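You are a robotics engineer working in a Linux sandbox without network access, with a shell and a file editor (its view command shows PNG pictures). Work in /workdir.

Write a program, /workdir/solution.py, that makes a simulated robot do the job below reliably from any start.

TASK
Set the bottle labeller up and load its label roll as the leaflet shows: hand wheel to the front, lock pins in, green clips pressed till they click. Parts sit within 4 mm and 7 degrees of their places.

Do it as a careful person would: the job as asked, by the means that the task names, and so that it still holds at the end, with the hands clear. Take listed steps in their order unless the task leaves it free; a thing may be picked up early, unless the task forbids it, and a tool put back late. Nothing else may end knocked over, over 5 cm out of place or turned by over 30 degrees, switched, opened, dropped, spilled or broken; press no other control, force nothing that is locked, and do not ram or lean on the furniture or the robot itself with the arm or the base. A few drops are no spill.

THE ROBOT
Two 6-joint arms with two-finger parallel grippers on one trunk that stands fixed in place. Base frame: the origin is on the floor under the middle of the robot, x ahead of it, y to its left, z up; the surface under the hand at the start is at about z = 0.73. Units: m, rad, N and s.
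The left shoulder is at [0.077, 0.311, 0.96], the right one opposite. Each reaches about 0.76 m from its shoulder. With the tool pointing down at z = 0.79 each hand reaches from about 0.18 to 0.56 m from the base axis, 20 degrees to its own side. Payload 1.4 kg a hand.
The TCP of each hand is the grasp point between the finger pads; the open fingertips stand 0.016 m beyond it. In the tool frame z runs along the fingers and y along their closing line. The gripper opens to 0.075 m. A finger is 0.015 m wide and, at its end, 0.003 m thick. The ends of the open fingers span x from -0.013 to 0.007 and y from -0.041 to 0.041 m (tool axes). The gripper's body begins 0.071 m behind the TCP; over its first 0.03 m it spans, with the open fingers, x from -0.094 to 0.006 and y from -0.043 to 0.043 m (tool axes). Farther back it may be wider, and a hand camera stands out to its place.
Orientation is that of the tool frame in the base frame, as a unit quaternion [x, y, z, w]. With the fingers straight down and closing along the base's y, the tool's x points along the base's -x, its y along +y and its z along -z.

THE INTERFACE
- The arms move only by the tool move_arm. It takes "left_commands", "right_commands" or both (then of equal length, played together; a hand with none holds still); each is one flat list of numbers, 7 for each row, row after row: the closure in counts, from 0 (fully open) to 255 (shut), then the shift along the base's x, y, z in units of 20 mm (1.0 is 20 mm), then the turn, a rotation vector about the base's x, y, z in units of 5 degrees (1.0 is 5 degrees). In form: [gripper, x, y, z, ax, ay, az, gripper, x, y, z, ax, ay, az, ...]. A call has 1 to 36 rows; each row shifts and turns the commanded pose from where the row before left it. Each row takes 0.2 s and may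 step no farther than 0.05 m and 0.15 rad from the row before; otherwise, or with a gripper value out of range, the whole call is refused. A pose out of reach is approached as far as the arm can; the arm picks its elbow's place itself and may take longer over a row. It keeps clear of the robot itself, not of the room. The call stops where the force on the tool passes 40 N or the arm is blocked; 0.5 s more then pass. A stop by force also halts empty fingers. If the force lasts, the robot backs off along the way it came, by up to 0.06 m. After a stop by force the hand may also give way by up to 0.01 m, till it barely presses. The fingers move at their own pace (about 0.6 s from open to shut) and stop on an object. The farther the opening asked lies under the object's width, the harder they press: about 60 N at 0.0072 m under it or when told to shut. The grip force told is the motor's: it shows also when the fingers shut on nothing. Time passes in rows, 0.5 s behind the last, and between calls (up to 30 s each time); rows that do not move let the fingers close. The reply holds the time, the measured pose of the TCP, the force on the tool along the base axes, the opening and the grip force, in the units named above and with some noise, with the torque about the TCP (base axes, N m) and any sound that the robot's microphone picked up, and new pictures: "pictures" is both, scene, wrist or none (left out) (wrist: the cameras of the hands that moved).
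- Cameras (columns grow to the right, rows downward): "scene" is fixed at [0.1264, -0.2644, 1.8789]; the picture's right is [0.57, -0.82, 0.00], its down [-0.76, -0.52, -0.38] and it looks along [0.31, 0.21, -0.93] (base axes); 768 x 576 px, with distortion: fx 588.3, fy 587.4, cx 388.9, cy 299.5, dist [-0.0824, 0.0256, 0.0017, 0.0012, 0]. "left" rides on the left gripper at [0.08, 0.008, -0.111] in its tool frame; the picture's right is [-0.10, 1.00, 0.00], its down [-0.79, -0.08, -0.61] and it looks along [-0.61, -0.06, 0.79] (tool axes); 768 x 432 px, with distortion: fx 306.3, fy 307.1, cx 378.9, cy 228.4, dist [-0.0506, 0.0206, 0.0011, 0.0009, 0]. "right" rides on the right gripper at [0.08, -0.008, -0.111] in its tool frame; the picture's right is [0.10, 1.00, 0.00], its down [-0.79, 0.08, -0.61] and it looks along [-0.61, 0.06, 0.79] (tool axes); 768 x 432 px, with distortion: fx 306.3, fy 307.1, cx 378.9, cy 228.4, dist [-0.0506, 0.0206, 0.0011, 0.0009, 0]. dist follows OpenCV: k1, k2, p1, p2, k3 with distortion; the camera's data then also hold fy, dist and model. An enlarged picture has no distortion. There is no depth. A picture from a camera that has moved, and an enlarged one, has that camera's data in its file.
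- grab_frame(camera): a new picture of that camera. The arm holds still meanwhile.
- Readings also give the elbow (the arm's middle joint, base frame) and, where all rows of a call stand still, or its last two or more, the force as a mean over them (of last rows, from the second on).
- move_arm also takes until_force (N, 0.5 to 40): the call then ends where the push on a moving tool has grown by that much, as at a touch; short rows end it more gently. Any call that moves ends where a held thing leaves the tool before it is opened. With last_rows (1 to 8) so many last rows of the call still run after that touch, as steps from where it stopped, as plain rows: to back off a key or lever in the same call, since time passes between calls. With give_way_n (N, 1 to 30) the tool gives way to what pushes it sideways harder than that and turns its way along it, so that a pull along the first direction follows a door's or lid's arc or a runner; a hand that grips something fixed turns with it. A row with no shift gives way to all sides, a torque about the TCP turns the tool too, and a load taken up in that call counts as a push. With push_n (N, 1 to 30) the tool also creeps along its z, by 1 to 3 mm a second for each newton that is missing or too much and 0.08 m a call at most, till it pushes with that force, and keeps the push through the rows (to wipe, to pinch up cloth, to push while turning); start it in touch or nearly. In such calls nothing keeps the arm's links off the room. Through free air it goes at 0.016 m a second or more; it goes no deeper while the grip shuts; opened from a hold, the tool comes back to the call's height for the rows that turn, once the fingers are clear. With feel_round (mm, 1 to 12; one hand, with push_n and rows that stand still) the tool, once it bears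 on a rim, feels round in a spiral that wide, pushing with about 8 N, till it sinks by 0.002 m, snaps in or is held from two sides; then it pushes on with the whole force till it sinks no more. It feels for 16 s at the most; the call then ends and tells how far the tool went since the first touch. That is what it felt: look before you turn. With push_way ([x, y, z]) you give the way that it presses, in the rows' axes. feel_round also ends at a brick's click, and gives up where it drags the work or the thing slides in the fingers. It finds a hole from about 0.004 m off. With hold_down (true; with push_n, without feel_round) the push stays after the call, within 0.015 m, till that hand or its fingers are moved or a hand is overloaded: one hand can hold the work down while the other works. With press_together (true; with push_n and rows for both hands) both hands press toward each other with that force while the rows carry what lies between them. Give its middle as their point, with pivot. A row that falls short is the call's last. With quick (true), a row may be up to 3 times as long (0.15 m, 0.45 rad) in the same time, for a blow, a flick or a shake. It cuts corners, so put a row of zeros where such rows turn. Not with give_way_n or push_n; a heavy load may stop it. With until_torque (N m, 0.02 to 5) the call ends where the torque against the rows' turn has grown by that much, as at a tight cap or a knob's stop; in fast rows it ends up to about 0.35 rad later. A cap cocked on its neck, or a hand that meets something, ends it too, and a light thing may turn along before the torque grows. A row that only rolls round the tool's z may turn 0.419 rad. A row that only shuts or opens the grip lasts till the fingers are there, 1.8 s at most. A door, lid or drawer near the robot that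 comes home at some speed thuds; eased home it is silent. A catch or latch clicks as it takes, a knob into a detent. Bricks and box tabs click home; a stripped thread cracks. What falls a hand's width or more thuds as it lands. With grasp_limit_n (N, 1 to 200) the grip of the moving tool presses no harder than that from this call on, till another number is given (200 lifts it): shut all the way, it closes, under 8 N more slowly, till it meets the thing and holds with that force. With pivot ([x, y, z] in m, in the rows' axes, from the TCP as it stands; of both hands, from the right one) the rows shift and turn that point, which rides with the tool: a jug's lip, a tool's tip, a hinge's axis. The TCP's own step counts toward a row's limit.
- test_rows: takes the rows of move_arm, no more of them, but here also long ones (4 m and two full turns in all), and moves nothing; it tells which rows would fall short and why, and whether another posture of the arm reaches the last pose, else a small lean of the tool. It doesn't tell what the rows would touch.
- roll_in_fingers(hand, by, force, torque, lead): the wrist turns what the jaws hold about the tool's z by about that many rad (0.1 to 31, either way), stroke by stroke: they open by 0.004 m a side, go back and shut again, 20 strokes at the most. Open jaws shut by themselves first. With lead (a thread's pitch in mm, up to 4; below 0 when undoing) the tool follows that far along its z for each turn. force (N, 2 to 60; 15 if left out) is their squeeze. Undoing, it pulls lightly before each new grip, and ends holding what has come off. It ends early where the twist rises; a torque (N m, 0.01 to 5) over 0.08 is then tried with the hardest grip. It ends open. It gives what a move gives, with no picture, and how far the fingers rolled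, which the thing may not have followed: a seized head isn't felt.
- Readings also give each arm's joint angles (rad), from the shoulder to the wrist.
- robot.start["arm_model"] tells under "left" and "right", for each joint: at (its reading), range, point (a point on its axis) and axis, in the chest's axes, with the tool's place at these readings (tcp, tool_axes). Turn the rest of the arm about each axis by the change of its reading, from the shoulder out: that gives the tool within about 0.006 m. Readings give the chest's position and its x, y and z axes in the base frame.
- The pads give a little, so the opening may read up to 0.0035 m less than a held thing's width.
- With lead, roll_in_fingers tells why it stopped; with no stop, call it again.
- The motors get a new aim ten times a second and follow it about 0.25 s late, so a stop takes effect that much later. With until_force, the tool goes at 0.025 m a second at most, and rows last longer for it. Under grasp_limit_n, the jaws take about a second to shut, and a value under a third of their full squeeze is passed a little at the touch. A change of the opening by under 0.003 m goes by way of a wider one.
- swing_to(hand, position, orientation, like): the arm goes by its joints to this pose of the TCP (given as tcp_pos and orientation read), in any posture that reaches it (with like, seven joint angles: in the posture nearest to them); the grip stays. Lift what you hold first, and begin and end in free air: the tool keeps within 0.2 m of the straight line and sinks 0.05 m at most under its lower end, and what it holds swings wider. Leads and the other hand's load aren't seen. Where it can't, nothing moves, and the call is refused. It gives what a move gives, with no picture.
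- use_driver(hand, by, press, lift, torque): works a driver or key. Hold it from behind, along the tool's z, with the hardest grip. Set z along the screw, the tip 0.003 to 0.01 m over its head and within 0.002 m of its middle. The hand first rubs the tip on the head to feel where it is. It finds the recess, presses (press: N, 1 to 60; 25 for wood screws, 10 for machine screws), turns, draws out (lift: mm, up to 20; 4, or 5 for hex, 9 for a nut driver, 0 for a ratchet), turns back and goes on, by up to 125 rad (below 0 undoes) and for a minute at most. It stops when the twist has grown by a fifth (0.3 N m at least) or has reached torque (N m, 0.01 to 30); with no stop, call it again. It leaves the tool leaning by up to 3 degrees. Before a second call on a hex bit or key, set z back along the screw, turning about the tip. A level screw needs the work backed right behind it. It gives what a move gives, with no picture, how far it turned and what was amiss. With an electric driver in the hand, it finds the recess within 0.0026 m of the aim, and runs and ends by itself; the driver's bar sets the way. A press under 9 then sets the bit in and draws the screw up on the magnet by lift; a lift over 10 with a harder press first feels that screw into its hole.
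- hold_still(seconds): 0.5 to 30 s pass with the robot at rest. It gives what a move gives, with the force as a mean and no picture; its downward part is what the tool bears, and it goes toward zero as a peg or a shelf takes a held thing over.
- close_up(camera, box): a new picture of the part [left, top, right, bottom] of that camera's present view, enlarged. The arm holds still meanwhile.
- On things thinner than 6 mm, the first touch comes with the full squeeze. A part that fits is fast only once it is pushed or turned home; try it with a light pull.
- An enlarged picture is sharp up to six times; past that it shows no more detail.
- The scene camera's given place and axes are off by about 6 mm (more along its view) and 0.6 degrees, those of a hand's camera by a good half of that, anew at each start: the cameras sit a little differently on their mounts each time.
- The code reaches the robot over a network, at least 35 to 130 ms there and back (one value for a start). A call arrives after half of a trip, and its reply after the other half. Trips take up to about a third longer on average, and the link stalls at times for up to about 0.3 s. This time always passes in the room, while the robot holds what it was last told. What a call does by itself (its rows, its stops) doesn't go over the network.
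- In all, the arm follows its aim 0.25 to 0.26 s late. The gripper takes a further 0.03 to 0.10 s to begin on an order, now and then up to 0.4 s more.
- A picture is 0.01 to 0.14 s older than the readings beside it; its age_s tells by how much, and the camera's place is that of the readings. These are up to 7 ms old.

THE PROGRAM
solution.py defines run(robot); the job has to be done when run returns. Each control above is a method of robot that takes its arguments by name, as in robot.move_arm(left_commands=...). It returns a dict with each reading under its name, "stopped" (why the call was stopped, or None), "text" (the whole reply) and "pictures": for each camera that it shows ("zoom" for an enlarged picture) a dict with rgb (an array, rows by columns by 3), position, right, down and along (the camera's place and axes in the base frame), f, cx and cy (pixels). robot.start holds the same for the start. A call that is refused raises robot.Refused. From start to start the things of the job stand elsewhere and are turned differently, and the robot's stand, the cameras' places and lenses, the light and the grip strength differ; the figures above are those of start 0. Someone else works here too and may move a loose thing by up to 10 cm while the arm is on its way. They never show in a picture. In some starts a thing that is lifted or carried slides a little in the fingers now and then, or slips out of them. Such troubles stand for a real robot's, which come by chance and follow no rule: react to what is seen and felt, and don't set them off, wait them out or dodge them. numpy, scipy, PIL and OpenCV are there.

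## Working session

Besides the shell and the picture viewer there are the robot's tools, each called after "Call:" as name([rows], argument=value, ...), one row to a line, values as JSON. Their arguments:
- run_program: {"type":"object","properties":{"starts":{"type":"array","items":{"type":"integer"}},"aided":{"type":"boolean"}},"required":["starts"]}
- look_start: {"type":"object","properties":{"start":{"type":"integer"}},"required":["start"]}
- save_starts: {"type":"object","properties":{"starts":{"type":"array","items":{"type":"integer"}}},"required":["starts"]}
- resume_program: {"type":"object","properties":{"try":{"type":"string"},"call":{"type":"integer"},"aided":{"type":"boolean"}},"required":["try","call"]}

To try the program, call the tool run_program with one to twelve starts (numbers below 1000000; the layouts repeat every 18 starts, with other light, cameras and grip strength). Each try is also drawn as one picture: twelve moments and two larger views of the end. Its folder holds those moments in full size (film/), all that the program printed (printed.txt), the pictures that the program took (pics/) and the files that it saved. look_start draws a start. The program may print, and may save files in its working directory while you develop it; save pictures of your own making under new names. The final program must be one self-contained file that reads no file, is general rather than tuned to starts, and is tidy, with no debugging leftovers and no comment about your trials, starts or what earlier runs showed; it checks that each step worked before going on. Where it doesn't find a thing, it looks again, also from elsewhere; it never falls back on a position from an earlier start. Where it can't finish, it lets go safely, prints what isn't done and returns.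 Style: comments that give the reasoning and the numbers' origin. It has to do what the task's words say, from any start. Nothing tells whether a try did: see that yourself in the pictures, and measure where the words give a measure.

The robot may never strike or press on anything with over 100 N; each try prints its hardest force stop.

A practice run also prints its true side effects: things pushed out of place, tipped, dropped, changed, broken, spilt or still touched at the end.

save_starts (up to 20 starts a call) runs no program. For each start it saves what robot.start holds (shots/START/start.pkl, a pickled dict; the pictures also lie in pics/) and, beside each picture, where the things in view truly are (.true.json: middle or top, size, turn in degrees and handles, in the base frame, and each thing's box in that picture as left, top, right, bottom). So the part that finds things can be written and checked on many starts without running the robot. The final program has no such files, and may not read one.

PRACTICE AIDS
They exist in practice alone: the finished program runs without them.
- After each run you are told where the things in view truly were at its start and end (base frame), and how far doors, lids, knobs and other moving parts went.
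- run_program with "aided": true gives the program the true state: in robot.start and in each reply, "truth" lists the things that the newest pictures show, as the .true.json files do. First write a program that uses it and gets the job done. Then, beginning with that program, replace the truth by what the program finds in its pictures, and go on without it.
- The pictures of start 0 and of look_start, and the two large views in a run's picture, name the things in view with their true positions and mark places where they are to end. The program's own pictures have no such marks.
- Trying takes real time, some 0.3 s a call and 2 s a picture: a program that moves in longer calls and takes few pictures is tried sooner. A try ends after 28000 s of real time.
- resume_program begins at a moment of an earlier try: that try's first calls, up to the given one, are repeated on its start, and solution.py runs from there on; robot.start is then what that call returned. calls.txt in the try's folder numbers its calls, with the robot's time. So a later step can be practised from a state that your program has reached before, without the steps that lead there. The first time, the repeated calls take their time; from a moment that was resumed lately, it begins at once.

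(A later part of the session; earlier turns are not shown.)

```bash
cd /workdir; cat src/40_vision.py src/50_arm.py
```

```text
# ---------------------------------------------------------------------------------------------
# Vision: shapes are fitted to the edges and colours of a picture
# ---------------------------------------------------------------------------------------------

class Picture:
    BINS = 8        # edge directions told apart

    def __init__(self, data):
        axes = np.column_stack([data['right'], data['down'], data['along']])
        self.given = pose(data['position'], Rotation.from_matrix(axes).as_matrix())
        self.rgb = np.ascontiguousarray(data['rgb'])
        self.size = np.array(self.rgb.shape[1::-1])
        self.focal = np.array([data['f'], data.get('fy', data['f'])], float)
        self.centre = np.array([data['cx'], data['cy']], float)
        self.dist = np.array(data.get('dist', np.zeros(5)), float)
        self.masks = {}

    def project(self, points):
        """Pixels of points in the camera's frame; what is behind it lands outside the picture."""
        depth = np.maximum(points[..., 2], 1e-3)
        x, y = (np.clip(points[..., k] / depth, -2, 2) for k in (0, 1))
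        k1, k2, p1, p2 = self.dist[:4]
        r2 = x * x + y * y
        gain = 1 + (k1 + k2 * r2) * r2
        bent = [x * gain + 2 * p1 * x * y + p2 * (r2 + 2 * x * x),
                y * gain + 2 * p2 * x * y + p1 * (r2 + 2 * y * y)]
        return np.stack(bent, -1) * self.focal + self.centre

    def rays(self, pixels):
        K = np.array([[self.focal[0], 0, self.centre[0]], [0, self.focal[1], self.centre[1]], [0, 0, 1]])
        flat = cv2.undistortPoints(np.asarray(pixels, float).reshape(-1, 1, 2), K, self.dist)[:, 0]
        return np.column_stack([flat, np.ones(len(flat))])

    def inside(self, pixels, border=3):
        return ((pixels >= border) & (pixels < self.size - 1 - border)).all(-1)

    @cached_property
    def gradients(self):
        """Slopes of log brightness and of two colour ratios: they don't change with the exposure."""
        smooth = cv2.GaussianBlur(self.rgb.astype(np.float32), (0, 0), 0.9)
        r, g, b = cv2.split(np.log(smooth + 0.2 * smooth.mean()))
        channels = cv2.merge([0.3 * r + 0.55 * g + 0.15 * b, r - g, 0.8 * (b - g)])
        return [cv2.Scharr(channels, cv2.CV_32F, *order) / 32 for order in ((1, 0), (0, 1))]

    @cached_property
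    def grain(self):
        """The slope that noise alone gives: most of a picture is smooth."""
        gx, gy = (g[::3, ::3] for g in self.gradients)
        return max(float(np.sqrt(np.median((gx * gx + gy * gy).sum(2)))), 0.003)

    @cached_property
    def edge_distances(self):
        """For each direction, how far every pixel is from the nearest edge that runs that way."""
        gx, gy = self.gradients
        xx, yy, xy = ((a * b).sum(2) for a, b in ((gx, gx), (gy, gy), (gx, gy)))
        angle = 0.5 * np.arctan2(2 * xy, xx - yy)
        slope = np.sqrt(xx + yy) * (100 / self.grain)
        dx, dy = (np.clip(slope * f(angle), -3e4, 3e4).astype(np.int16) for f in (np.cos, np.sin))
        edges = cv2.Canny(dx, dy, 220, 350, L2gradient=True) > 0
        turn = angle * self.BINS / np.pi
        maps = []
        for k in range(self.BINS):
            alike = np.abs((turn - k + self.BINS / 2) % self.BINS - self.BINS / 2) < 0.95
            maps.append(cv2.distanceTransform((~(edges & alike)).astype(np.uint8), cv2.DIST_L2, 3))
        return np.minimum(np.stack(maps), 1e3)

    @cached_property
    def hsv(self):
        """Hue (degrees), saturation, and brightness as a multiple of the picture's bright parts."""
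        smooth = cv2.GaussianBlur(self.rgb.astype(np.float32), (0, 0), 0.8)
        hue, saturation, value = cv2.split(cv2.cvtColor(smooth, cv2.COLOR_RGB2HSV))
        return hue, saturation, value / np.percentile(value[::4, ::4], 85)

    def mask(self, colour):
        if colour not in self.masks:
            hue, saturation, value = self.hsv
            (middle, width), (pale, rich), (dark, bright) = COLOURS[colour]
            self.masks[colour] = ((np.abs((hue - middle + 180) % 360 - 180) <= width)
                                  & (saturation >= pale) & (saturation <= rich)
                                  & (value >= dark) & (value <= bright))
        return self.masks[colour]


class Body:
    def __init__(self, shape, T, margin=0.7 * MM):
        self.shape, self.T = shape, T
        self.margin = margin        # how much more than itself it may hide of other things

    def at(self, T):
        return Body(self.shape, T, self.margin)


class Marks:
    """The visible edge samples of some bodies in one picture, in the camera's frame."""

    def __init__(self, picture, camera, bodies, others, spacing, most):
        eye = camera[:3, 3]
        columns = []
        for body in bodies:
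            point, tangent, out, colour, faced = body.shape.samples(apply(inv(body.T), eye))
            T = inv(camera) @ body.T
            columns.append((apply(T, point[faced]), tangent[faced] @ T[:3, :3].T,
                            out[faced] @ T[:3, :3].T, colour[faced]))
        point, tangent, out, colour = (np.concatenate(c) for c in zip(*columns))
        pixel = picture.project(point)
        run = picture.project(point + Shape.STEP * MM * tangent) - pixel
        length = np.linalg.norm(run, axis=1) * (picture.inside(pixel) & (point[:, 2] > 0.03))
        spacing = max(spacing, length.sum() / (1.6 * most))
        keep = np.flatnonzero(np.diff(np.floor(np.cumsum(length) / spacing), prepend=0) > 0)

        def clear_of(hiding, keep, margin=None):
            for body in hiding:
                T = inv(body.T) @ camera
                keep = keep[~body.shape.hides(apply(T, point[keep]), T[:3, 3], margin or body.margin)]
            return keep

        shown = clear_of(bodies, keep, -0.3 * MM)
        keep = clear_of(others, shown)
        self.seen = np.mean(length > 0) * len(keep) / max(len(shown), 1)       # the share that is in plain view
        self.picture, self.point, self.pixel = picture, point[keep], pixel[keep]
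        self.normal = unit(run[keep])[:, ::-1] * (1, -1)
        side = ((picture.project(self.point + MM * out[keep]) - self.pixel) * self.normal).sum(1)
        self.normal[side < 0] *= -1
        self.outline = side != 0
        self.colour = np.where(self.outline, colour[keep], 0).astype(int)

    def jacobian(self, pivot):
        """How the samples move across their edges, in pixels, for a shift and a turn about the pivot."""
        n = self.normal * self.picture.focal / self.point[:, 2:]
        g = np.column_stack([n, -(n * self.point[:, :2]).sum(1) / self.point[:, 2]])
        return np.hstack([g, np.cross(self.point - pivot, g)])

    def scores(self, deltas, pivot, blur):
        """Mean agreement with the picture, 0 to about 1, for each of many trial motions."""
        R = Rotation.from_rotvec(deltas[:, 3:]).as_matrix().astype(np.float32)
        points = (self.point - pivot).astype(np.float32) @ R.transpose(0, 2, 1)
        pixel = self.picture.project(points + (pivot + deltas[:, None, :3]).astype(np.float32))

        def index(at):
            at = np.clip(at + 0.5, 0, self.picture.size - 1).astype(np.int32)
            return at[..., 1], at[..., 0]

        bins = np.round(np.arctan2(self.normal[:, 1], self.normal[:, 0]) * Picture.BINS / np.pi)
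        distance = self.picture.edge_distances[(bins.astype(int) % Picture.BINS, *index(pixel))]
        score = np.exp(-0.5 * (distance / blur) ** 2)
        for colour in set(self.colour) - {0}:
            own = self.colour == colour
            mask, step = self.picture.mask(colour), self.normal[own] * np.clip(blur, 2.5, 6)
            within, beyond = (mask[index(pixel[:, own] + side * step)] for side in (-1, 1))
            score[:, own] += within * (1 - 0.5 * beyond) - 0.5
        return np.where(self.picture.inside(pixel), score, 0.2).mean(1)

    def crossings(self, reach):
        """Edges across each sample's normal: their offsets in pixels and their strengths, 0 to 1."""
        steps = np.arange(-reach - 1, reach + 2)
        tangent = self.normal[:, ::-1] * (1, -1)
        line = self.pixel[:, None] + steps[:, None] * self.normal[:, None]
        gx, gy = (sum(cv2.remap(g, (line + s * tangent[:, None]).astype(np.float32), None, cv2.INTER_LINEAR)
                      for s in (-1.5, 0, 1.5)) / 3 for g in self.picture.gradients)
        across, along = (np.linalg.norm(gx * d[:, :1, None] + gy * d[:, 1:, None], axis=2)
                         for d in (self.normal, tangent))
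        before, here, after = across[:, :-2], across[:, 1:-1], across[:, 2:]
        peak = (here > before) & (here >= after) & (along[:, 1:-1] < 0.6 * here)
        offset = steps[1:-1] + 0.5 * (before - after) / np.minimum(before - 2 * here + after, -1e-9)
        rise = np.maximum(here / self.picture.grain - 1.5, 0)
        return np.where(peak, offset, 0), peak * rise / (rise + 3)


class View:
    """Pictures taken from one place, the camera's pose, and the bodies that ride with the camera."""
    SCATTER = 2.0       # px; an edge is found to 0.5 px, but neighbouring samples share their bias
    FAIR_SHARE = 0.62   # a true match has about 0.9 of its samples on edges, a false one up to 0.5

    def __init__(self, pictures, camera, riders=()):
        self.pictures, self.camera, self.riders = pictures, camera, list(riders)    # riders: in its frame

    def _frame(self, bodies, covariance, pivot):
        pivot = bodies[0].T[:3, 3] if pivot is None else pivot
        B = np.kron(np.eye(2), self.camera[:3, :3])
        return apply(inv(self.camera), pivot), B, B.T @ covariance @ B

    def _marks(self, picture, bodies, motion, others, spacing, most):
        placed = [body.at(self.camera @ motion @ inv(self.camera) @ body.T) for body in bodies]
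        riders = [rider.at(self.camera @ rider.T) for rider in self.riders]
        return Marks(picture, self.camera, placed, [*others, *riders], spacing, most)

    def seen(self, body, others):
        return self._marks(self.pictures[0], [body], np.eye(4), others, 2, 200).seen

    def clear(self, points, others):
        """Which points are in the picture and not hidden?"""
        clear = self.pictures[0].inside(self.pictures[0].project(apply(inv(self.camera), points)))
        for body in [*others, *(rider.at(self.camera @ rider.T) for rider in self.riders)]:
            T = inv(body.T)
            clear[clear] = ~body.shape.hides(apply(T, points[clear]), apply(T, self.camera[:3, 3]), body.margin)
        return clear

    def tint(self, body, others, colour):
        """How much of what is seen of a body has this colour."""
        points = apply(body.T, body.shape.filling)
        picture = self.pictures[-1]
        pixels = picture.project(apply(inv(self.camera), points[self.clear(points, others)]))
        pixels = pixels[picture.inside(pixels)].round().astype(int)
        return picture.mask(colour)[pixels[:, 1], pixels[:, 0]].sum() / max(len(pixels), 20)

    def search(self, bodies, covariance, others=(), pivot=None, picture=0):
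        """The rigid motion of the bodies, within the covariance, that matches the picture best, and its
        score. Random trials are narrowed down as the edges are blurred less and less."""
        pivot, _, prior = self._frame(bodies, covariance, pivot)
        marks = self._marks(self.pictures[picture], bodies, np.eye(4), others, 3, 220)
        if len(marks.point) < 12:
            return np.eye(4), 0.0
        rng = np.random.default_rng(0)
        J = marks.jacobian(pivot)
        stiffness, weight = J.T @ J / len(J), np.linalg.inv(prior)
        wander = np.sqrt(np.trace(stiffness @ prior))
        blurs = [b for b in (9, 6, 4, 2.7) if b < wander / 1.5] + [1.8, 1.3]

        def rate(deltas, blur):
            return marks.scores(deltas, pivot, blur) - 0.003 * ((deltas @ weight) * deltas).sum(1)

        best = rng.standard_normal((int(np.clip(80 * wander, 200, 2500)), 6)) @ np.linalg.cholesky(prior).T
        best[0] = 0
        best = best[np.argsort(-rate(best, blurs[0]))]
        for level, blur in enumerate(blurs):
            best = best[:max(24 >> level, 4)]
            root = np.linalg.cholesky(np.linalg.inv(2 * weight + stiffness * 8 / blur ** 2))
            for _ in range(4):
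                trials = best[:, None] + rng.standard_normal((len(best), 24, 6)) @ root.T
                trials[:, 0] = best
                rates = rate(trials.reshape(-1, 6), blur).reshape(len(best), -1)
                best = trials[np.arange(len(best)), rates.argmax(1)][np.argsort(-rates.max(1))]
        # A few edges match anywhere, so what is mostly hidden scores less.
        return self.camera @ twist(best[0], pivot) @ inv(self.camera), float(rates.max()) * min(marks.seen / 0.6, 1)

    def refine(self, bodies, covariance, others=(), pivot=None, start=None):
        """Robust least squares on the edges. Returns the motion, its covariance, the share of the samples
        that lie on an edge, and their number."""
        pivot, B, prior = self._frame(bodies, covariance, pivot)
        # Blur and light make a thing look a little thicker or thinner. That is a seventh unknown, or it
        # would be taken for a change of distance.
        weight = block_diag(np.linalg.inv(prior), (0.15 * MM) ** -2)
        delta = np.zeros(6)
        if start is not None:
            motion = inv(self.camera) @ start @ self.camera
            delta = np.r_[apply(motion, pivot) - pivot, rotvec(motion[:3, :3])]
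        for widths in ((3, 2.2, 1.6), (1.6, 1.3, 1.1), (1.1, 1.1)):
            marks = [self._marks(p, bodies, twist(delta, pivot), others, 3, 700) for p in self.pictures]
            marks = [m for m in marks if len(m.point)]
            if sum(len(m.point) for m in marks) < 12:
                return np.eye(4), covariance, 0.0, 0
            scale = np.concatenate([m.picture.focal[0] / m.point[:, 2] for m in marks])     # px a metre
            J = np.column_stack([np.vstack([m.jacobian(pivot + delta[:3]) for m in marks]),
                                 scale * np.concatenate([m.outline for m in marks])])
            offset, strength = (np.vstack(c) for c in zip(*(m.crossings(7) for m in marks)))
            slack = np.hypot(0.9, 0.25 * MM * scale)        # bevels and model errors grow with the scale
            step, rows = np.zeros(7), np.arange(len(J))
            for width in widths:
                miss = (offset - (J @ step)[:, None]) / (width * slack[:, None])
                merit = strength * np.exp(-0.5 * miss ** 2)
                choice = merit.argmax(1)
                w = merit[rows, choice] / (self.SCATTER * slack) ** 2
                information = weight + J.T @ (J * w[:, None])
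                step = np.linalg.solve(information, J.T @ (w * offset[rows, choice]) - weight[:, :6] @ delta)
            delta = np.r_[delta[:3] + step[:3], rotvec(rot(step[3:6]) @ rot(delta[3:]))]
        share = float(np.mean(merit[rows, choice] > 0.15))
        return (self.camera @ twist(delta, pivot) @ inv(self.camera),
                B @ np.linalg.inv(information)[:6, :6] @ B.T, share, len(J))

    def fit(self, bodies, covariance, others=(), pivot=None):
        start, _ = self.search(bodies, covariance, others, pivot)
        return self.refine(bodies, covariance, others, pivot, start)

    def seek(self, shape, rests, places, doubt, others=(), blur=4):
        """The likeliest poses, with their scores, of a shape that lies in one of these ways and places."""
        picture, camera = self.pictures[0], self.camera
        found = []
        cells = np.unique(np.floor(places[:, :2] / 0.1), axis=0, return_inverse=True)[1].ravel()
        for cell in set(cells):         # within 10 cm the same edges are in view
            spots = places[cells == cell]
            middle = spots.mean(0)
            deltas = np.pad((spots - middle) @ camera[:3, :3], ((0, 0), (0, 3)))
            for rest in rests:
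                marks = Marks(picture, camera, [Body(shape, shifted(rest, middle))], (), 3, 70)
                if len(marks.point) >= 12:
                    scores = marks.scores(deltas, np.zeros(3), blur)
                    found.append((scores.max(), shifted(rest, spots[scores.argmax()])))
        rated = []
        for coarse, T in sorted(found, key=lambda row: -row[0])[:10]:
            if coarse > 0.45:
                motion, score = self.search([Body(shape, T)], doubt, others)
                rated.append((score, motion @ T))
        return sorted(rated, key=lambda row: -row[0])

    def locate(self, shape, rests, places, doubt, others=(), blur=4):
        """The pose of a large thing, most of which has to be in view; or None."""
        for _, T in self.seek(shape, rests, places, doubt, others, blur)[:2]:
            motion, _, share, count = self.refine([Body(shape, T)], doubt, others)
            note('locate', share, count, (motion @ T)[:3, 3] / MM)
            if share > self.FAIR_SHARE and count > 250:
                return motion @ T
        return None


# ---------------------------------------------------------------------------------------------
# Arms: kinematics, and moves that allow for the joints' friction
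# ---------------------------------------------------------------------------------------------

class Chain:
    """Kinematics from the robot's arm model, for many postures at once."""
    JOINTS = [0, 1, 3, 4, 5, 6]     # the model's third joint is fixed
    LEVER = np.array([1, 1, 1, 0.2, 0.2, 0.2])      # m a radian: weighs turns against shifts
    # With a straighter elbow the tool strays centimetres from its readings; from EASY on it keeps to them.
    STRAIGHTEST, EASY = 0.65, 1.15
    # The robot won't bring a hand near its own crossbar or shoulder. These balls (x, y, z in the tool's frame
    # and radius) and the sizes in `clearance` match what test_rows tells to 5 mm.
    BALLS = np.array([(-44, 0, -240, 49), (-44, 0, -166, 49), (-44, 0, -120, 89), (-44, 0, -70, 89),
                      (74, 0, -115, 47)]) * MM

    def __init__(self, model, tcp):
        self.at, self.limits, point, axis = (np.array(model[key], float)[self.JOINTS]
                                             for key in ('at', 'range', 'point', 'axis'))
        self.limits[2, 0] = self.STRAIGHTEST
        self.point = point + np.array(tcp) - model['tcp']
        self.axis = unit(axis)
        self.cross = np.array([skew(a) for a in self.axis])
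        self.tool = pose(tcp, Rotation.from_matrix(np.transpose(model['tool_axes'])).as_matrix())

    def forward(self, q):
        """Tool poses and Jacobians."""
        turn = (np.asarray(q) - self.at)[..., None, None]
        links = np.zeros((*turn.shape[:-2], 4, 4))
        links[..., :3, :3] = np.eye(3) + np.sin(turn) * self.cross + (1 - np.cos(turn)) * (self.cross @ self.cross)
        links[..., :3, 3] = self.point - (links[..., :3, :3] @ self.point[..., None])[..., 0]
        links[..., 3, 3] = 1
        for k in range(1, 6):
            links[..., k, :, :] = links[..., k - 1, :, :] @ links[..., k, :, :]
        T = links[..., 5, :, :] @ self.tool
        axes = (links[..., :3, :3] @ self.axis[..., None])[..., 0]
        points = (links[..., :3, :3] @ self.point[..., None])[..., 0] + links[..., :3, 3]
        J = np.concatenate([np.cross(axes, T[..., None, :3, 3] - points), axes], -1)
        return T, J.swapaxes(-1, -2)

    def clearance(self, T):
        """Between the hand and the robot's body."""
        balls = self.BALLS[:, :3] @ T[..., :3, :3].swapaxes(-1, -2) + T[..., None, :3, 3]
        crossbar = np.linalg.norm(np.maximum(np.abs(balls - 0.818 * EZ) - (0.146, 0.394, 0.011), 0), axis=-1)
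        shoulder = np.linalg.norm(balls - self.point[0] - 0.058 * EZ, axis=-1) - 0.049
        return (np.minimum(crossbar, shoulder) - self.BALLS[:, 3]).min(-1)

    def inverse(self, T, seed=None):
        """Postures for tool poses, and the room that each has within its limits (-1: out of reach).
        A centimetre to the robot's body counts like 0.06 rad to a joint's limit."""
        T = np.asarray(T)
        q = np.broadcast_to(self.at if seed is None else seed, (*T.shape[:-2], 6)).copy()
        if seed is None:
            out, home = T[..., :3, 3] - self.point[0], self.tool[:3, 3] - self.point[0]
            q[..., 0] += np.arctan2(out[..., 1], out[..., 0]) - np.arctan2(home[1], home[0])
            q[..., 5] = 0
        for _ in range(30):
            F, J = self.forward(q)
            R = T[..., :3, :3] @ F[..., :3, :3].swapaxes(-1, -2)
            sine = (R - R.swapaxes(-1, -2))[..., [2, 0, 1], [1, 2, 0]]
            angle = np.arctan2(np.linalg.norm(sine, axis=-1), np.einsum('...ii', R) - 1)
            miss = np.concatenate([T[..., :3, 3] - F[..., :3, 3], unit(sine) * angle[..., None]], -1) * self.LEVER
            J = J * self.LEVER[:, None]
            step = np.linalg.solve(J.swapaxes(-1, -2) @ J + 1e-5 * np.eye(6), J.swapaxes(-1, -2) @ miss[..., None])[..., 0]
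            step *= np.minimum(1, 0.5 / np.abs(step).max(-1, keepdims=True, initial=1e-9))
            q, before = np.clip(q + step, *self.limits.T), q
            if np.abs(q - before).max() < 1e-4:
                break
        room = np.minimum(np.minimum(q - self.limits[:, 0], self.limits[:, 1] - q).min(-1), 6 * self.clearance(T))
        return q, np.where(np.abs(miss).max(-1) < 3e-4, room, -1)


class Arm:
    """A joint is a soft spring with dry friction: it stays put until its aim is a dead band away, and then
    trails the aim by that much. Slow ramps make it jump, but short kicks move it by a few mrad."""
    BAND = np.array([8, 28, 14, 26, 18, 15]) * 1e-3         # rad, measured in slow moves to and fro
    KICK = np.array([13, 45, 27, 39, 31, 26]) * 1e-3        # rad; one row of this just starts a joint
    SCATTER = np.array([1, 3, 3.5, 3, 1.5, 2]) * 1e-3       # rad, of the step that a kick gives
    STIFFNESS = np.array([80, 80, 80, 10, 10, 10])          # N m a radian, measured by pressing on the table
    SUBSETS = (np.arange(1, 64)[:, None] >> np.arange(6)) % 2
    SHAKE = np.array([(1, 0, 0, 0, -1, 1), (0, 0.3, -0.5, 1, 0, 0), (-1, 0, 0, 0, 1, -1), (0, -0.3, 0.5, -1, 0, 0),
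                      (1, 0, 0, 0, -1, -1), (0, 0.3, -0.5, 1, 0, 0), (-1, 0, 0, 0, 1, 1), (0, -0.3, 0.5, -1, 0, 0)])
    SPAN = 0.0752       # m between the open fingers

    def __init__(self, robot, side):
        self.robot, self.side = robot, side
        self.chain = Chain(robot.start['arm_model'][side], robot.start[side + '_tcp_pos'])
        self.closure = 0
        self.snaps = 0                  # how many the microphone has picked up
        self.read(robot.start)
        self.aim = self.q.copy()
        self.sag = np.zeros(6)          # aim less angle in the middle of the dead band
        self.kick = self.KICK.copy()

    def read(self, reply):
        """The angles come in steps of 1 mrad; the TCP's reading, in 0.1 mm, refines them."""
        self.reply = reply
        q = np.array(reply[self.side + '_joint angles'])[Chain.JOINTS]
        T, J = self.chain.forward(q)
        miss = reply[self.side + '_tcp_pos'] - T[:3, 3]
        self.q = q + J[:3].T @ np.linalg.solve(J[:3] @ J[:3].T + 0.05 * np.eye(3), miss)
        self.T, self.J = self.chain.forward(self.q)
        self.gap = reply[self.side + '_finger_gap']

    def call(self, control, **arguments):
        reply = getattr(self.robot, control)(**arguments)
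        self.snaps += 'snap' in str(reply.get('heard'))
        return reply

    def play(self, aims):
        """Send the joints through these aims, one a row, or more rows where a step is too long."""
        path = [self.aim]
        for aim in aims:
            aim = np.clip(aim, *(self.chain.limits + (0.01, -0.01)).T)
            speed = self.chain.forward(np.linspace(path[-1], aim, 9))[1] @ (aim - path[-1])
            count = int(np.max(np.linalg.norm(speed.reshape(-1, 2, 3), axis=2) / (0.045, 0.14))) + 1
            path += list(np.linspace(path[-1], aim, count + 1)[1:])
        poses = self.chain.forward(path)[0]
        rows = [[self.closure, *difference(b, a) / np.repeat([20 * MM, 5 * DEG], 3)] for a, b in zip(poses, poses[1:])]
        self.aim = path[-1]
        for first in range(0, len(rows), 36):
            commands = {self.side + '_commands': np.ravel(rows[first:first + 36]).tolist()}
            self.read(self.call('move_arm', **commands, pictures='none'))
            if self.reply['stopped'] or 'out of reach' in self.reply['text']:
                self.aim, self.sag = self.q.copy(), np.zeros(6)     # either sets the aim back to the arm
                return False
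        return True

    def follow(self, postures):
        """Through free air, one posture a row. Each aim leads by the dead band, and ends in its middle."""
        path = np.vstack([self.q, postures])
        lead = self.BAND * np.clip(np.diff(path, axis=0) / (0.05 * self.BAND), -1, 1)
        last = path[-1] + self.sag
        if not self.play([*(path[1:] + self.sag + lead), last + lead[-1], last]):
            raise Mishap('the %s arm was stopped on its way' % self.side)
        swept = np.abs(path[-1] - path[max(len(path) - 5, 0)]) > self.BAND
        self.sag += 0.5 * swept * np.clip(path[-1] - self.q, -self.BAND, self.BAND)

    def settle(self, target, tolerance, tries=12):
        """Kick the joints until the tool's pose is within the tolerance (a covariance) of that posture's.
        Each time only those joints are kicked that promise more than their scatter spoils."""
        sag, kick, idle = self.sag.copy(), self.kick.copy(), 0
        for _ in range(tries):
            miss = target - self.q
            H = self.J.T @ np.linalg.solve(tolerance, self.J)
            if miss @ H @ miss < 1:
                return True
            blocks = H * self.SUBSETS[:, None] * self.SUBSETS[:, :, None] + np.eye(6)
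            steps = np.linalg.solve(blocks, (self.SUBSETS * (H @ miss))[..., None])[..., 0]
            costs = ((miss - steps) @ H * (miss - steps)).sum(1) + self.SUBSETS @ (self.SCATTER ** 2 * np.diag(H))
            step = steps[costs.argmin()]
            step *= min(1, 8 * MM / np.linalg.norm(self.J[:3] @ step), 0.04 / np.abs(step).max())
            side, before = np.sign(step), self.q
            self.play([before + self.sag + side * self.kick + step, before + self.sag + step])
            # What a joint fell short by moves that edge of its dead band.
            gone = side * (self.q - before)
            short = np.where(gone < 0.0007, np.maximum(np.abs(step), 0.15 * self.BAND), np.abs(step) - gone)
            short = 0.3 * np.abs(side) * np.clip(short, -0.7 * self.BAND, 0.7 * self.BAND)
            self.sag = np.clip(self.sag + side * short, sag - self.BAND, sag + self.BAND)
            self.kick = np.clip(self.kick + short, 0.7 * self.KICK, 1.5 * self.KICK)
            idle = idle + 1 if (target - self.q) @ H @ (target - self.q) > 0.9 * miss @ H @ miss else 0
            if idle == 5:
                break
        self.sag, self.kick = sag, kick         # something may be in the way, so these kicks taught nothing
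        self.relax()
        return False

    def shove(self, postures, force, point, shake=1.0):
        """Through the postures while a point that rides with the tool pushes with this force. The joints
        shake by so many dead bands, which lets chamfers and walls guide the tool."""
        push = self.J.T @ np.r_[force, np.cross(point - self.T[:3, 3], force)] / self.STIFFNESS
        lead = self.BAND * np.clip((postures[-1] - self.q + push) / (0.3 * self.BAND), -1, 1) * (1, 1, 1, 0.5, 0.5, 0.5)
        aims = [q + self.sag + lead + push * min((k + 1) / 3, 1)
                + shake * self.BAND * self.SHAKE[k % len(self.SHAKE)] for k, q in enumerate(postures)]
        return self.play([*aims, postures[-1] + self.sag + lead + push])

    def relax(self, rows=1):
        self.play([self.q + self.sag] * rows)

    def open_to(self, gap, rows=3):
        self.closure = float(np.clip(255 * (1 - gap / self.SPAN), 0, 255))
        self.play([self.aim] * rows)
```

```bash
cd /workdir; cat src/55_bench.py src/60_hand.py
```

```text
# ---------------------------------------------------------------------------------------------
# The bench: what stands where, and what room that leaves a hand
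# ---------------------------------------------------------------------------------------------

TABLE = 0.73
DOWN = np.diag([-1.0, 1, -1])           # the tool pointing down, closing along y
PAD = np.array([-2, 0, 8]) * MM         # the point between the pads that is laid on a part
TIP, TIP_WIDTH = 16 * MM * EZ, 12 * MM


@lru_cache(maxsize=None)
def hand_points(gap):
    """Points on a hand that is open by so many mm, in the tool frame, and the room that each one needs."""
    edges = finger_shape(gap).edges[::4, :3]
    half = gap / 2 + 24
    blocks = [([-72, -half, -60], [7, half, -53]), ([-94, -half, -101], [7, half, -69]),        # slides, body
              ([-50, -45, -200], [50, 45, -101]), ([55, -24, -135], [100, 24, -98])]           # wrist, camera
    grids = [np.stack(np.meshgrid(*np.linspace(a, b, 5).T), -1).reshape(-1, 3) * MM for a, b in blocks]
    points = np.vstack([edges, *grids])
    return points, 1 * MM + 0.06 * np.linalg.norm((points - PAD)[:, ::2], axis=1)


def upright(kind, T, like):
    """A round part's pose, turned about its axis to be as near to another as can be."""
    if kind.axis is None:
        return T
    return pose(T[:3, 3], turn_between(like[:3, :3] @ kind.axis, T[:3, :3] @ kind.axis) @ like[:3, :3])


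def box_of(shape, T):
    return apply(T, shape.middle + shape.half * np.array([(x, y, z) for x in (-1, 1) for y in (-1, 1) for z in (-1, 1)]))


def grid(x, y, step):
    return np.stack(np.meshgrid(np.arange(*x, step), np.arange(*y, step), [TABLE]), -1).reshape(-1, 3)


class Thing(Body):
    def __init__(self, kind, T):
        super().__init__(kind.shape, T, 1.5 * MM)
        self.kind = kind
        self.fitted = False     # it is part of the labeller now


class Bench:
    # Behind the labeller stand a basket and the leaflet; the hands keep out of this space (mm).
    BACK = Shape().block((165, 400), (-150, 220), (0, 110)).block((215, 400), (-600, -150), (0, 110))
    FRONT = 0.235       # from the labeller's middle to the table's edge

    def __init__(self):
        self.base, self.boards, self.things = None, [], []
        self.lost = set()       # the kinds of which a part has gone missing

    def lose(self, thing):
        self.things.remove(thing)
        self.lost.add(thing.kind)

    def landmarks(self):
        return [self.base, *self.boards] if self.base else []

    def labeller(self):
        return [self.base, *(thing for thing in self.things if thing.fitted and thing.kind is PLATE)]

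    def bodies(self, without=()):
        return [body for body in (*self.landmarks(), *self.things) if body not in without]

    def obstacles(self, without=()):
        return [*self.bodies(without), Body(self.BACK, self.base.T)] if self.base else []

    def missing(self):
        """The kinds of which not all are found. What stands in holders comes with its board."""
        awaited = [kind for shape, parts in BOARDS if all(board.shape is not shape for board in self.boards) for kind, _ in parts]
        return [kind for kind in KINDS if kind not in awaited and sum(thing.kind is kind for thing in self.things) < kind.count]

    def floor(self, points):
        """The points, set down on the table or on the board that lies there."""
        points = np.array(points) * (1, 1, 0) + TABLE * EZ
        for body in self.landmarks():
            on = (np.abs(apply(inv(body.T), points) - body.shape.middle) < body.shape.half - 3 * MM)[:, :2].all(1)
            points[on, 2] = TABLE + (DECK if body is self.base else BOARD) * MM
        return points

    def room(self, points, without=()):
        """How far each point is from the table and the things, as far as that is under 6 cm."""
        flat = points.reshape(-1, 3)
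        room = np.minimum(flat[:, 2] - TABLE, 0.06)
        for body in self.obstacles(without):
            local = apply(inv(body.T), flat)
            near = np.flatnonzero((np.abs(local - body.shape.middle) < body.shape.half + 0.06).all(1))
            room[near] = np.minimum(room[near], body.shape.distance(local[near]))
        return room.reshape(points.shape[:-1])

    def has_room(self, thing, T):
        """Could the part lie like this, a centimetre from other things and from the table's front edge?"""
        points = apply(T, np.vstack([thing.shape.corners, thing.shape.filling])) * (1, 1, 0) + (TABLE + 5 * MM) * EZ
        return apply(inv(self.base.T), points)[:, 0].min() > 0.01 - self.FRONT and self.gaps(points, thing).min() > 0.01

    def gaps(self, points, thing):
        return np.min([body.shape.distance(apply(inv(body.T), points)) for body in self.bodies([thing])], axis=0)

    def free_spots(self, thing):
        """Places on the strip in front of the labeller, the roomiest first."""
        x = -0.1 - np.clip(thing.shape.half.max(), 0.04, 0.06)
        spots = apply(self.base.T, [(x, y, 0) for y in np.linspace(-0.15, 0.15, 5)])
        return spots[np.argsort(0.1 * np.abs(spots[:, 1]) - self.gaps(spots + 5 * MM * EZ, thing))]

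    def spare(self, tools, gap, without=()):
        """For each pose of the fingers, the least room that the hand has beyond what it needs."""
        points, needed = hand_points(round(gap / MM))
        return (self.room(points @ tools[:, :3, :3].swapaxes(1, 2) + tools[:, None, :3, 3], without) - needed).min(1)

    def unsunk(self, view, kind, T, slack=0):
        """One view tells distance poorly. What seems sunk into the floor is in truth nearer to the camera."""
        corners, ray = apply(T, kind.shape.corners), view.camera[:3, 3] - T[:3, 3]
        return shifted(T, ray / ray[2] * max(np.max(self.floor(corners)[:, 2] - corners[:, 2]) - slack, 0))

    def inspect(self, view, thing, doubt, least=View.FAIR_SHARE, seen=0.25):
        """Correct a lying part's pose. Was it there? None if less than that share of it is in view."""
        kind, others = thing.kind, self.bodies([thing])
        if view.seen(thing, others) < seen:
            return None
        if kind is PEEL and thing.T[2, 2] > 0.9:
            # It is seen edge on, which tells little of its height and tilt; but what it stands on fixes them.
            known = spread((50, 50, 0.5), (50, 0.3, 50), thing.T[:3, :3])
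            doubt = np.linalg.inv(np.linalg.inv(doubt) + np.linalg.inv(known))
        fits = []
        for turn in [np.eye(4), *(() if thing.fitted else kind.mistakes)]:
            body = thing.at(thing.T @ turn)
            if kind in self.lost or thing.T[2, :3] @ body.T[2, :3] > 0.5:       # only what was lost may be overturned
                motion, _, share, count = view.fit([body], doubt, others)
                fits.append(((share - 0.6 - 0.02 * bool(fits)) * count, motion, share, count, body))
        note('ways', [round(f[0]) for f in fits])
        score, motion, share, count, body = max(fits, key=lambda row: row[0])
        T = upright(kind, motion @ body.T, body.T)
        note('sight', kind.name, share, count, 'score', score, 'seen', view.seen(thing.at(T), others), 'tint',
             *(view.tint(thing.at(T), others, c) for c in (kind.colour or WHITE, WHITE)), T[:3, 3] / MM,
             difference(T, thing.T) / np.repeat([MM, DEG], 3))
        if share > least:
            thing.T = self.unsunk(view, kind, T, 0.7 * MM)
        return bool(share > least)

    def find_boards(self, view):
        for shape, parts in BOARDS:
            if all(board.shape is not shape for board in self.boards):
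                places = grid(self.base.T[0, 3] + np.array([-0.15, 0.1]), view.camera[1, 3] + np.array([-0.25, 0.25]), 0.008)
                rests = [pose(rotation=self.base.T[:3, :3] @ rot(EZ * yaw * DEG)) for yaw in range(-20, 21, 4)]
                T = view.locate(shape, rests, places, spread((6, 6, 0.5), (0.1, 0.1, 2)), self.bodies(), blur=5)
                if T is not None:
                    self.boards.append(Body(shape, T))
                    self.things += [Thing(kind, T @ pose(np.array(place) * MM)) for kind, place in parts]

    def follow_boards(self, view):
        """The boards lie loose and get nudged, and the parts on them go along."""
        for board in self.boards:
            motion, _, share, count = view.refine([board], spread((1.5, 1.5, 0.01), (0.01, 0.01, 0.4)), self.bodies([board]))
            if share > view.FAIR_SHARE and count > 150:
                for thing in self.things:
                    if board.shape.distance(apply(inv(board.T), [thing.T[:3, 3]])) < 0.045 and not thing.fitted:
                        thing.T = motion @ thing.T
                board.T = motion @ board.T

    def candidates(self, view, kind):
        """Where in the view a part of this kind may lie, the likeliest poses first."""
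        picture, eye = view.pictures[0], view.camera[:3, 3]
        places = self.floor(grid(self.base.T[0, 3] + np.array([-0.25, 0.2]), eye[1] + np.array([-0.24, 0.24]), 0.005))
        middles = places + min(kind.shape.half) * EZ
        likely = view.clear(middles, ())
        if kind.colour:         # within 3 cm, for the middle may be a hole
            away = cv2.distanceTransform((~picture.mask(kind.colour)).astype(np.uint8), cv2.DIST_L2, 3)
            seen = apply(inv(view.camera), middles[likely])
            likely[likely] = away[tuple(picture.project(seen)[:, ::-1].astype(int).T)] < 0.03 * picture.focal[0] / seen[:, 2]
        if not likely.any():
            return []
        # The right colour inside the outline adds about 0.2 to a score.
        least = 0.75 if kind.shape.edges[:, 12].any() else 0.62
        chosen = []
        for score, T in view.seek(kind.shape, kind.rests(), places[likely], spread((4, 4, 2.5), (3, 3, 5)), self.bodies()):
            if score > least and all(np.linalg.norm(difference(T, other) * Chain.LEVER) > 0.03 for other in chosen):
                chosen.append(T)
        return [self.unsunk(view, kind, T, 1 * MM) for T in chosen[:4]]

    def overlaps(self, thing):
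        """Would the part be inside something else?"""
        points = apply(thing.T, thing.shape.filling)
        return any(np.mean(body.shape.distance(apply(inv(body.T), points)) < 0) > 0.25 for body in self.obstacles())


# ---------------------------------------------------------------------------------------------
# Hands: where the tool truly is, what its camera sees, and where it may go
# ---------------------------------------------------------------------------------------------

def retreat(tools):
    """The way up from a grip: it slants back with the hand, which spares reach."""
    return unit(EZ - tools[..., :3, 2])


class Drift:
    """How the tool's true pose differs from the read one: a Gaussian process over the postures."""
    REACH = np.array([0.6, 0.5, 0.5, 0.6, 0.6, 1.5])        # rad over which the error changes

    def __init__(self, chain):
        self.chain = chain
        self.postures, self.errors, self.noises = [], [], []

    def _kernel(self, a, b):
        def factors(postures):
            # A shift of the whole arm, a shift in the tool's frame, and turns about the joints' axes.
            T, J = self.chain.forward(postures)
            F = np.zeros((len(T), 6, 12))
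            F[:, :3, :3], F[:, :3, 3:6] = 8 * MM * np.eye(3), 3 * MM * T[:, :3, :3]
            F[:, 3:, 6:] = J[:, 3:] * np.array([1, 1, 1, 2, 2.5, 5]) * DEG
            return F.reshape(-1, 12)
        apart = (((np.array(a)[:, None] - np.array(b)) / self.REACH) ** 2).sum(2)
        return (factors(a) @ factors(b).T + np.kron(np.exp(-0.5 * apart), spread(5, 1.2))
                + np.kron(np.exp(-20 * apart), spread(0.7, 0.2)))

    def add(self, q, error, noise):
        self.postures, self.errors, self.noises = (old[-39:] + [new] for old, new in zip(
            (self.postures, self.errors, self.noises), (q, error, noise)))
        # Load and play change the error between visits, so the newest look counts the most.
        stale = [noise + min(age, 6) * spread(0.4, 0.1) for age, noise in enumerate(self.noises[::-1])][::-1]
        self.inverse = np.linalg.inv(self._kernel(self.postures, self.postures) + block_diag(*stale))

    def at(self, q):
        """The error and its covariance."""
        prior = self._kernel([q], [q])
        if not self.postures:
            return np.zeros(6), prior
        link = self._kernel([q], self.postures)
        gain = link @ self.inverse
        return gain @ np.ravel(self.errors), prior - gain @ link.T


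class Hand(Arm):
    """Its pose is reckoned from its camera; the fingers and what they hold are measured in the pictures."""

    def __init__(self, robot, side, bench):
        super().__init__(robot, side)
        self.bench = bench
        self.mount = inv(self.T) @ Picture(robot.start['pictures'][side]).given
        self.drift = Drift(self.chain)
        self.fingers = np.eye(4)                # in the tool's frame
        self.fingers_known = False
        self.held = None
        self.hold, self.grip = None, None       # the part in the tool's frame; the fingers as meant in the part's
        self.unladen, self.taken_at = None, None

    def play(self, aims):
        done = super().play(aims)
        if self.held and self.gap < max(self.held.kind.width - 8 * MM, 1.5 * MM):
            thing, self.held = self.held, None
            self.bench.lose(thing)
            raise Mishap('the %s slipped out of the fingers' % thing.kind.name)
        return done

    def tool(self, q=None):
        q = self.q if q is None else q
        return moved(self.chain.forward(q)[0], self.drift.at(q)[0])

    def posture(self, tool, seed=None):
        """The reading at which the tool truly has this pose, and its room within the joint limits."""
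        q, room = self.chain.inverse(tool, seed)
        for _ in range(2):
            q, room = self.chain.inverse(moved(tool, -self.drift.at(q)[0]), q)
        return q, room

    def view(self, zoom=None):
        """A picture, and an enlarged one of the middle of these points."""
        wide = Picture(self.call('grab_frame', camera=self.side)['pictures'][self.side])
        camera, pictures = self.tool() @ self.mount, [wide]
        if zoom is not None:
            pixels = wide.project(apply(inv(camera), zoom))
            half = wide.size / 2 * np.clip(np.max((np.ptp(pixels, axis=0) + 70) / wide.size), 0.2, 0.6)
            middle = np.clip((pixels.min(0) + pixels.max(0)) / 2, half, wide.size - half)
            box = np.r_[middle - half, middle + half].astype(int).tolist()
            pictures.append(Picture(self.call('close_up', camera=self.side, box=box)['pictures']['zoom']))
        riders = [Body(finger_shape(self.gap / MM), inv(self.mount) @ self.fingers, 1 * MM)]
        if self.held:
            riders.append(Body(self.held.shape, inv(self.mount) @ self.hold, 2 * MM))
        return View(pictures, camera, riders)

    def find_fingers(self, view):
        """The camera sits a few mm off its given place, which the open fingers in its picture reveal."""
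        alone = View(view.pictures, self.mount)
        doubt = spread(1, 0.1) if self.fingers_known else spread(4, 0.35)
        motion, _, share, _ = alone.fit([Body(view.riders[0].shape, self.fingers)], doubt, pivot=self.mount[:3, 3])
        note('fingers', share, apply(motion @ self.fingers, (0, 0, 0)) / MM)
        if share > 0.5:
            self.fingers, self.fingers_known = motion @ self.fingers, True
            view.riders[0].T = inv(self.mount) @ self.fingers

    def bearings(self, view, landmarks):
        """Fit the landmarks to learn where the camera truly is."""
        others = self.bench.bodies([*landmarks, self.held])
        tool = self.tool()
        doubt = 2 * self.drift.at(self.q)[1] + spread(1.5, 0.4)
        motion, covariance, share, count = view.fit(landmarks, doubt, others, tool[:3, 3])
        note('bearings', share, count, difference(inv(motion) @ tool, tool) / np.repeat([MM, DEG], 3))
        if share < 0.58 or count < 60:
            return False
        self.drift.add(self.q, difference(inv(motion) @ tool, self.T), covariance + spread(0.05, 0.02))
        view.camera = self.tool() @ self.mount
        return True

    def find_held(self, view, doubt):
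        """Fit what the fingers hold; the doubt is in its own axes. If that matches poorly, it may have slid far."""
        tool = view.camera @ inv(self.mount)
        alone = View(view.pictures, self.mount, view.riders[:1])
        others = [Body(body.shape, inv(tool) @ body.T, 1.5 * MM) for body in self.bench.bodies([self.held])]
        B = np.kron(np.eye(2), self.hold[:3, :3])
        best = 0, self.hold
        for hold, covariance, edge in ((self.hold, B @ doubt @ B.T, 0),
                                       (self.fingers @ inv(self.grip), spread((6, 1.5, 6), (3, 12, 3)), 0.08)):
            if best[0] < 0.78:
                motion, _, share, count = alone.fit([Body(self.held.shape, hold)], covariance, others, apply(self.fingers, PAD))
                note('held', share, count, B.T @ difference(motion @ hold, self.hold) / np.repeat([MM, DEG], 3))
                best = max(best, (share - edge, motion @ hold), key=lambda row: row[0])
        if best[0] < 0.45:
            snap(view, [self.held.at(tool @ self.hold)], self.bench)
            raise Mishap('the %s is not seen in the fingers' % self.held.kind.name)
        self.hold = best[1]
        view.riders[1].T = inv(self.mount) @ self.hold

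    def find_parts(self, view, kinds):
        """Look for the missing parts of these kinds, and check each find in an enlarged picture."""
        bench = self.bench
        for kind in (kind for kind in bench.missing() if kind in kinds):
            for thing in (Thing(kind, T) for T in bench.candidates(view, kind)):
                if kind not in bench.missing() or bench.overlaps(thing) or view.seen(thing, bench.bodies()) < 0.45:
                    continue
                close = self.view(box_of(kind.shape, thing.T))
                if (bench.inspect(close, thing, spread((4, 4, 2.5), 3), least=0.7) and not bench.overlaps(thing)
                        and all(close.tint(thing, bench.bodies(), colour) > share for colour, share in kind.tints.items())):
                    note('FOUND', kind.name, thing.T[:3, 3] / MM, is_true(thing))
                    bench.things.append(thing)

    def let_go(self):
        thing, self.held, self.sag = self.held, None, self.unladen
        self.closure = 255 * max(1 - (thing.kind.width + 6 * MM) / self.SPAN, 0)
        self.relax(3)
        self.back_off(40 * MM)

    def back_off(self, distance):
        self.glide(shifted(self.tool(), distance * retreat(self.tool())))

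    def glide(self, tool, step=6 * MM):
        """In a straight line."""
        start = self.tool()
        way = difference(tool, start)
        count = int(max(np.linalg.norm(way[:3]) / step, np.linalg.norm(way[3:]) / (6 * step))) + 1
        end = self.chain.forward(self.posture(tool, self.q)[0])[0]
        way = difference(end, self.T)
        self.follow(self.chain.inverse([moved(self.T, way * (k + 1) / count) for k in range(count)], self.q)[0])

    def travel(self, target):
        """By the joints to a posture, over whatever is in the way."""
        points, needed = hand_points(round(self.gap / MM))
        if self.held:
            load = apply(self.hold, self.held.shape.corners[::3])
            points, needed = np.vstack([points, load]), np.r_[needed, np.full(len(load), 3 * MM)]
        ends = np.array([self.q, target])
        tools = self.chain.forward(ends)[0]
        best = None
        for height in TABLE + np.array([0, 0.1, 0.13, 0.16, 0.19, 0.22]):
            stops = [ends[0], *(self._raised(q, height) for q in ends), ends[1]]
            path = np.vstack([self._stretch(a, b) for a, b in zip(stops, stops[1:])])
            poses = np.array([self.tool(q) for q in path])
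            spare = (self.bench.room(points @ poses[:, :3, :3].swapaxes(1, 2) + poses[:, None, :3, 3], [self.held])
                     - needed).min(1)
            # Fast moves cut corners by up to 2 cm; near the ends there may be less room than that.
            away = np.min([np.linalg.norm(poses[:, :3, 3] - T[:3, 3], axis=1) for T in tools], axis=0)
            lack = np.max(np.minimum(0.025, 0.5 * away) - spare)
            if best is None or lack < best[0]:
                best = lack, path
            if lack <= 0:
                break
        self.follow(best[1])

    def _raised(self, q, height):
        """The posture with the tool at least this high, drawn in as far as the elbow needs it."""
        T = self.chain.forward(q)[0]
        inward = unit((self.chain.point[0] - T[:3, 3]) * (1, 1, 0))
        rise = max(height - T[2, 3], 0)
        postures, room = self.chain.inverse([shifted(T, rise * (EZ + k * inward)) for k in np.linspace(0, 1, 6)], q)
        return postures[np.argmax((room > 0) & (postures[:, 2] >= min(q[2], Chain.EASY) - 0.05))]

    def _stretch(self, start, end):
        """Postures on the line between two, a row apart."""
        speed = self.chain.forward(np.linspace(start, end, 5))[1] @ (end - start)
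        count = int(np.max(np.linalg.norm(speed.reshape(-1, 2, 3), axis=2) / (0.025, 0.1)) + 0.99)
        return np.linspace(start, end, count + 1)[1:] if count else np.array([end])
```

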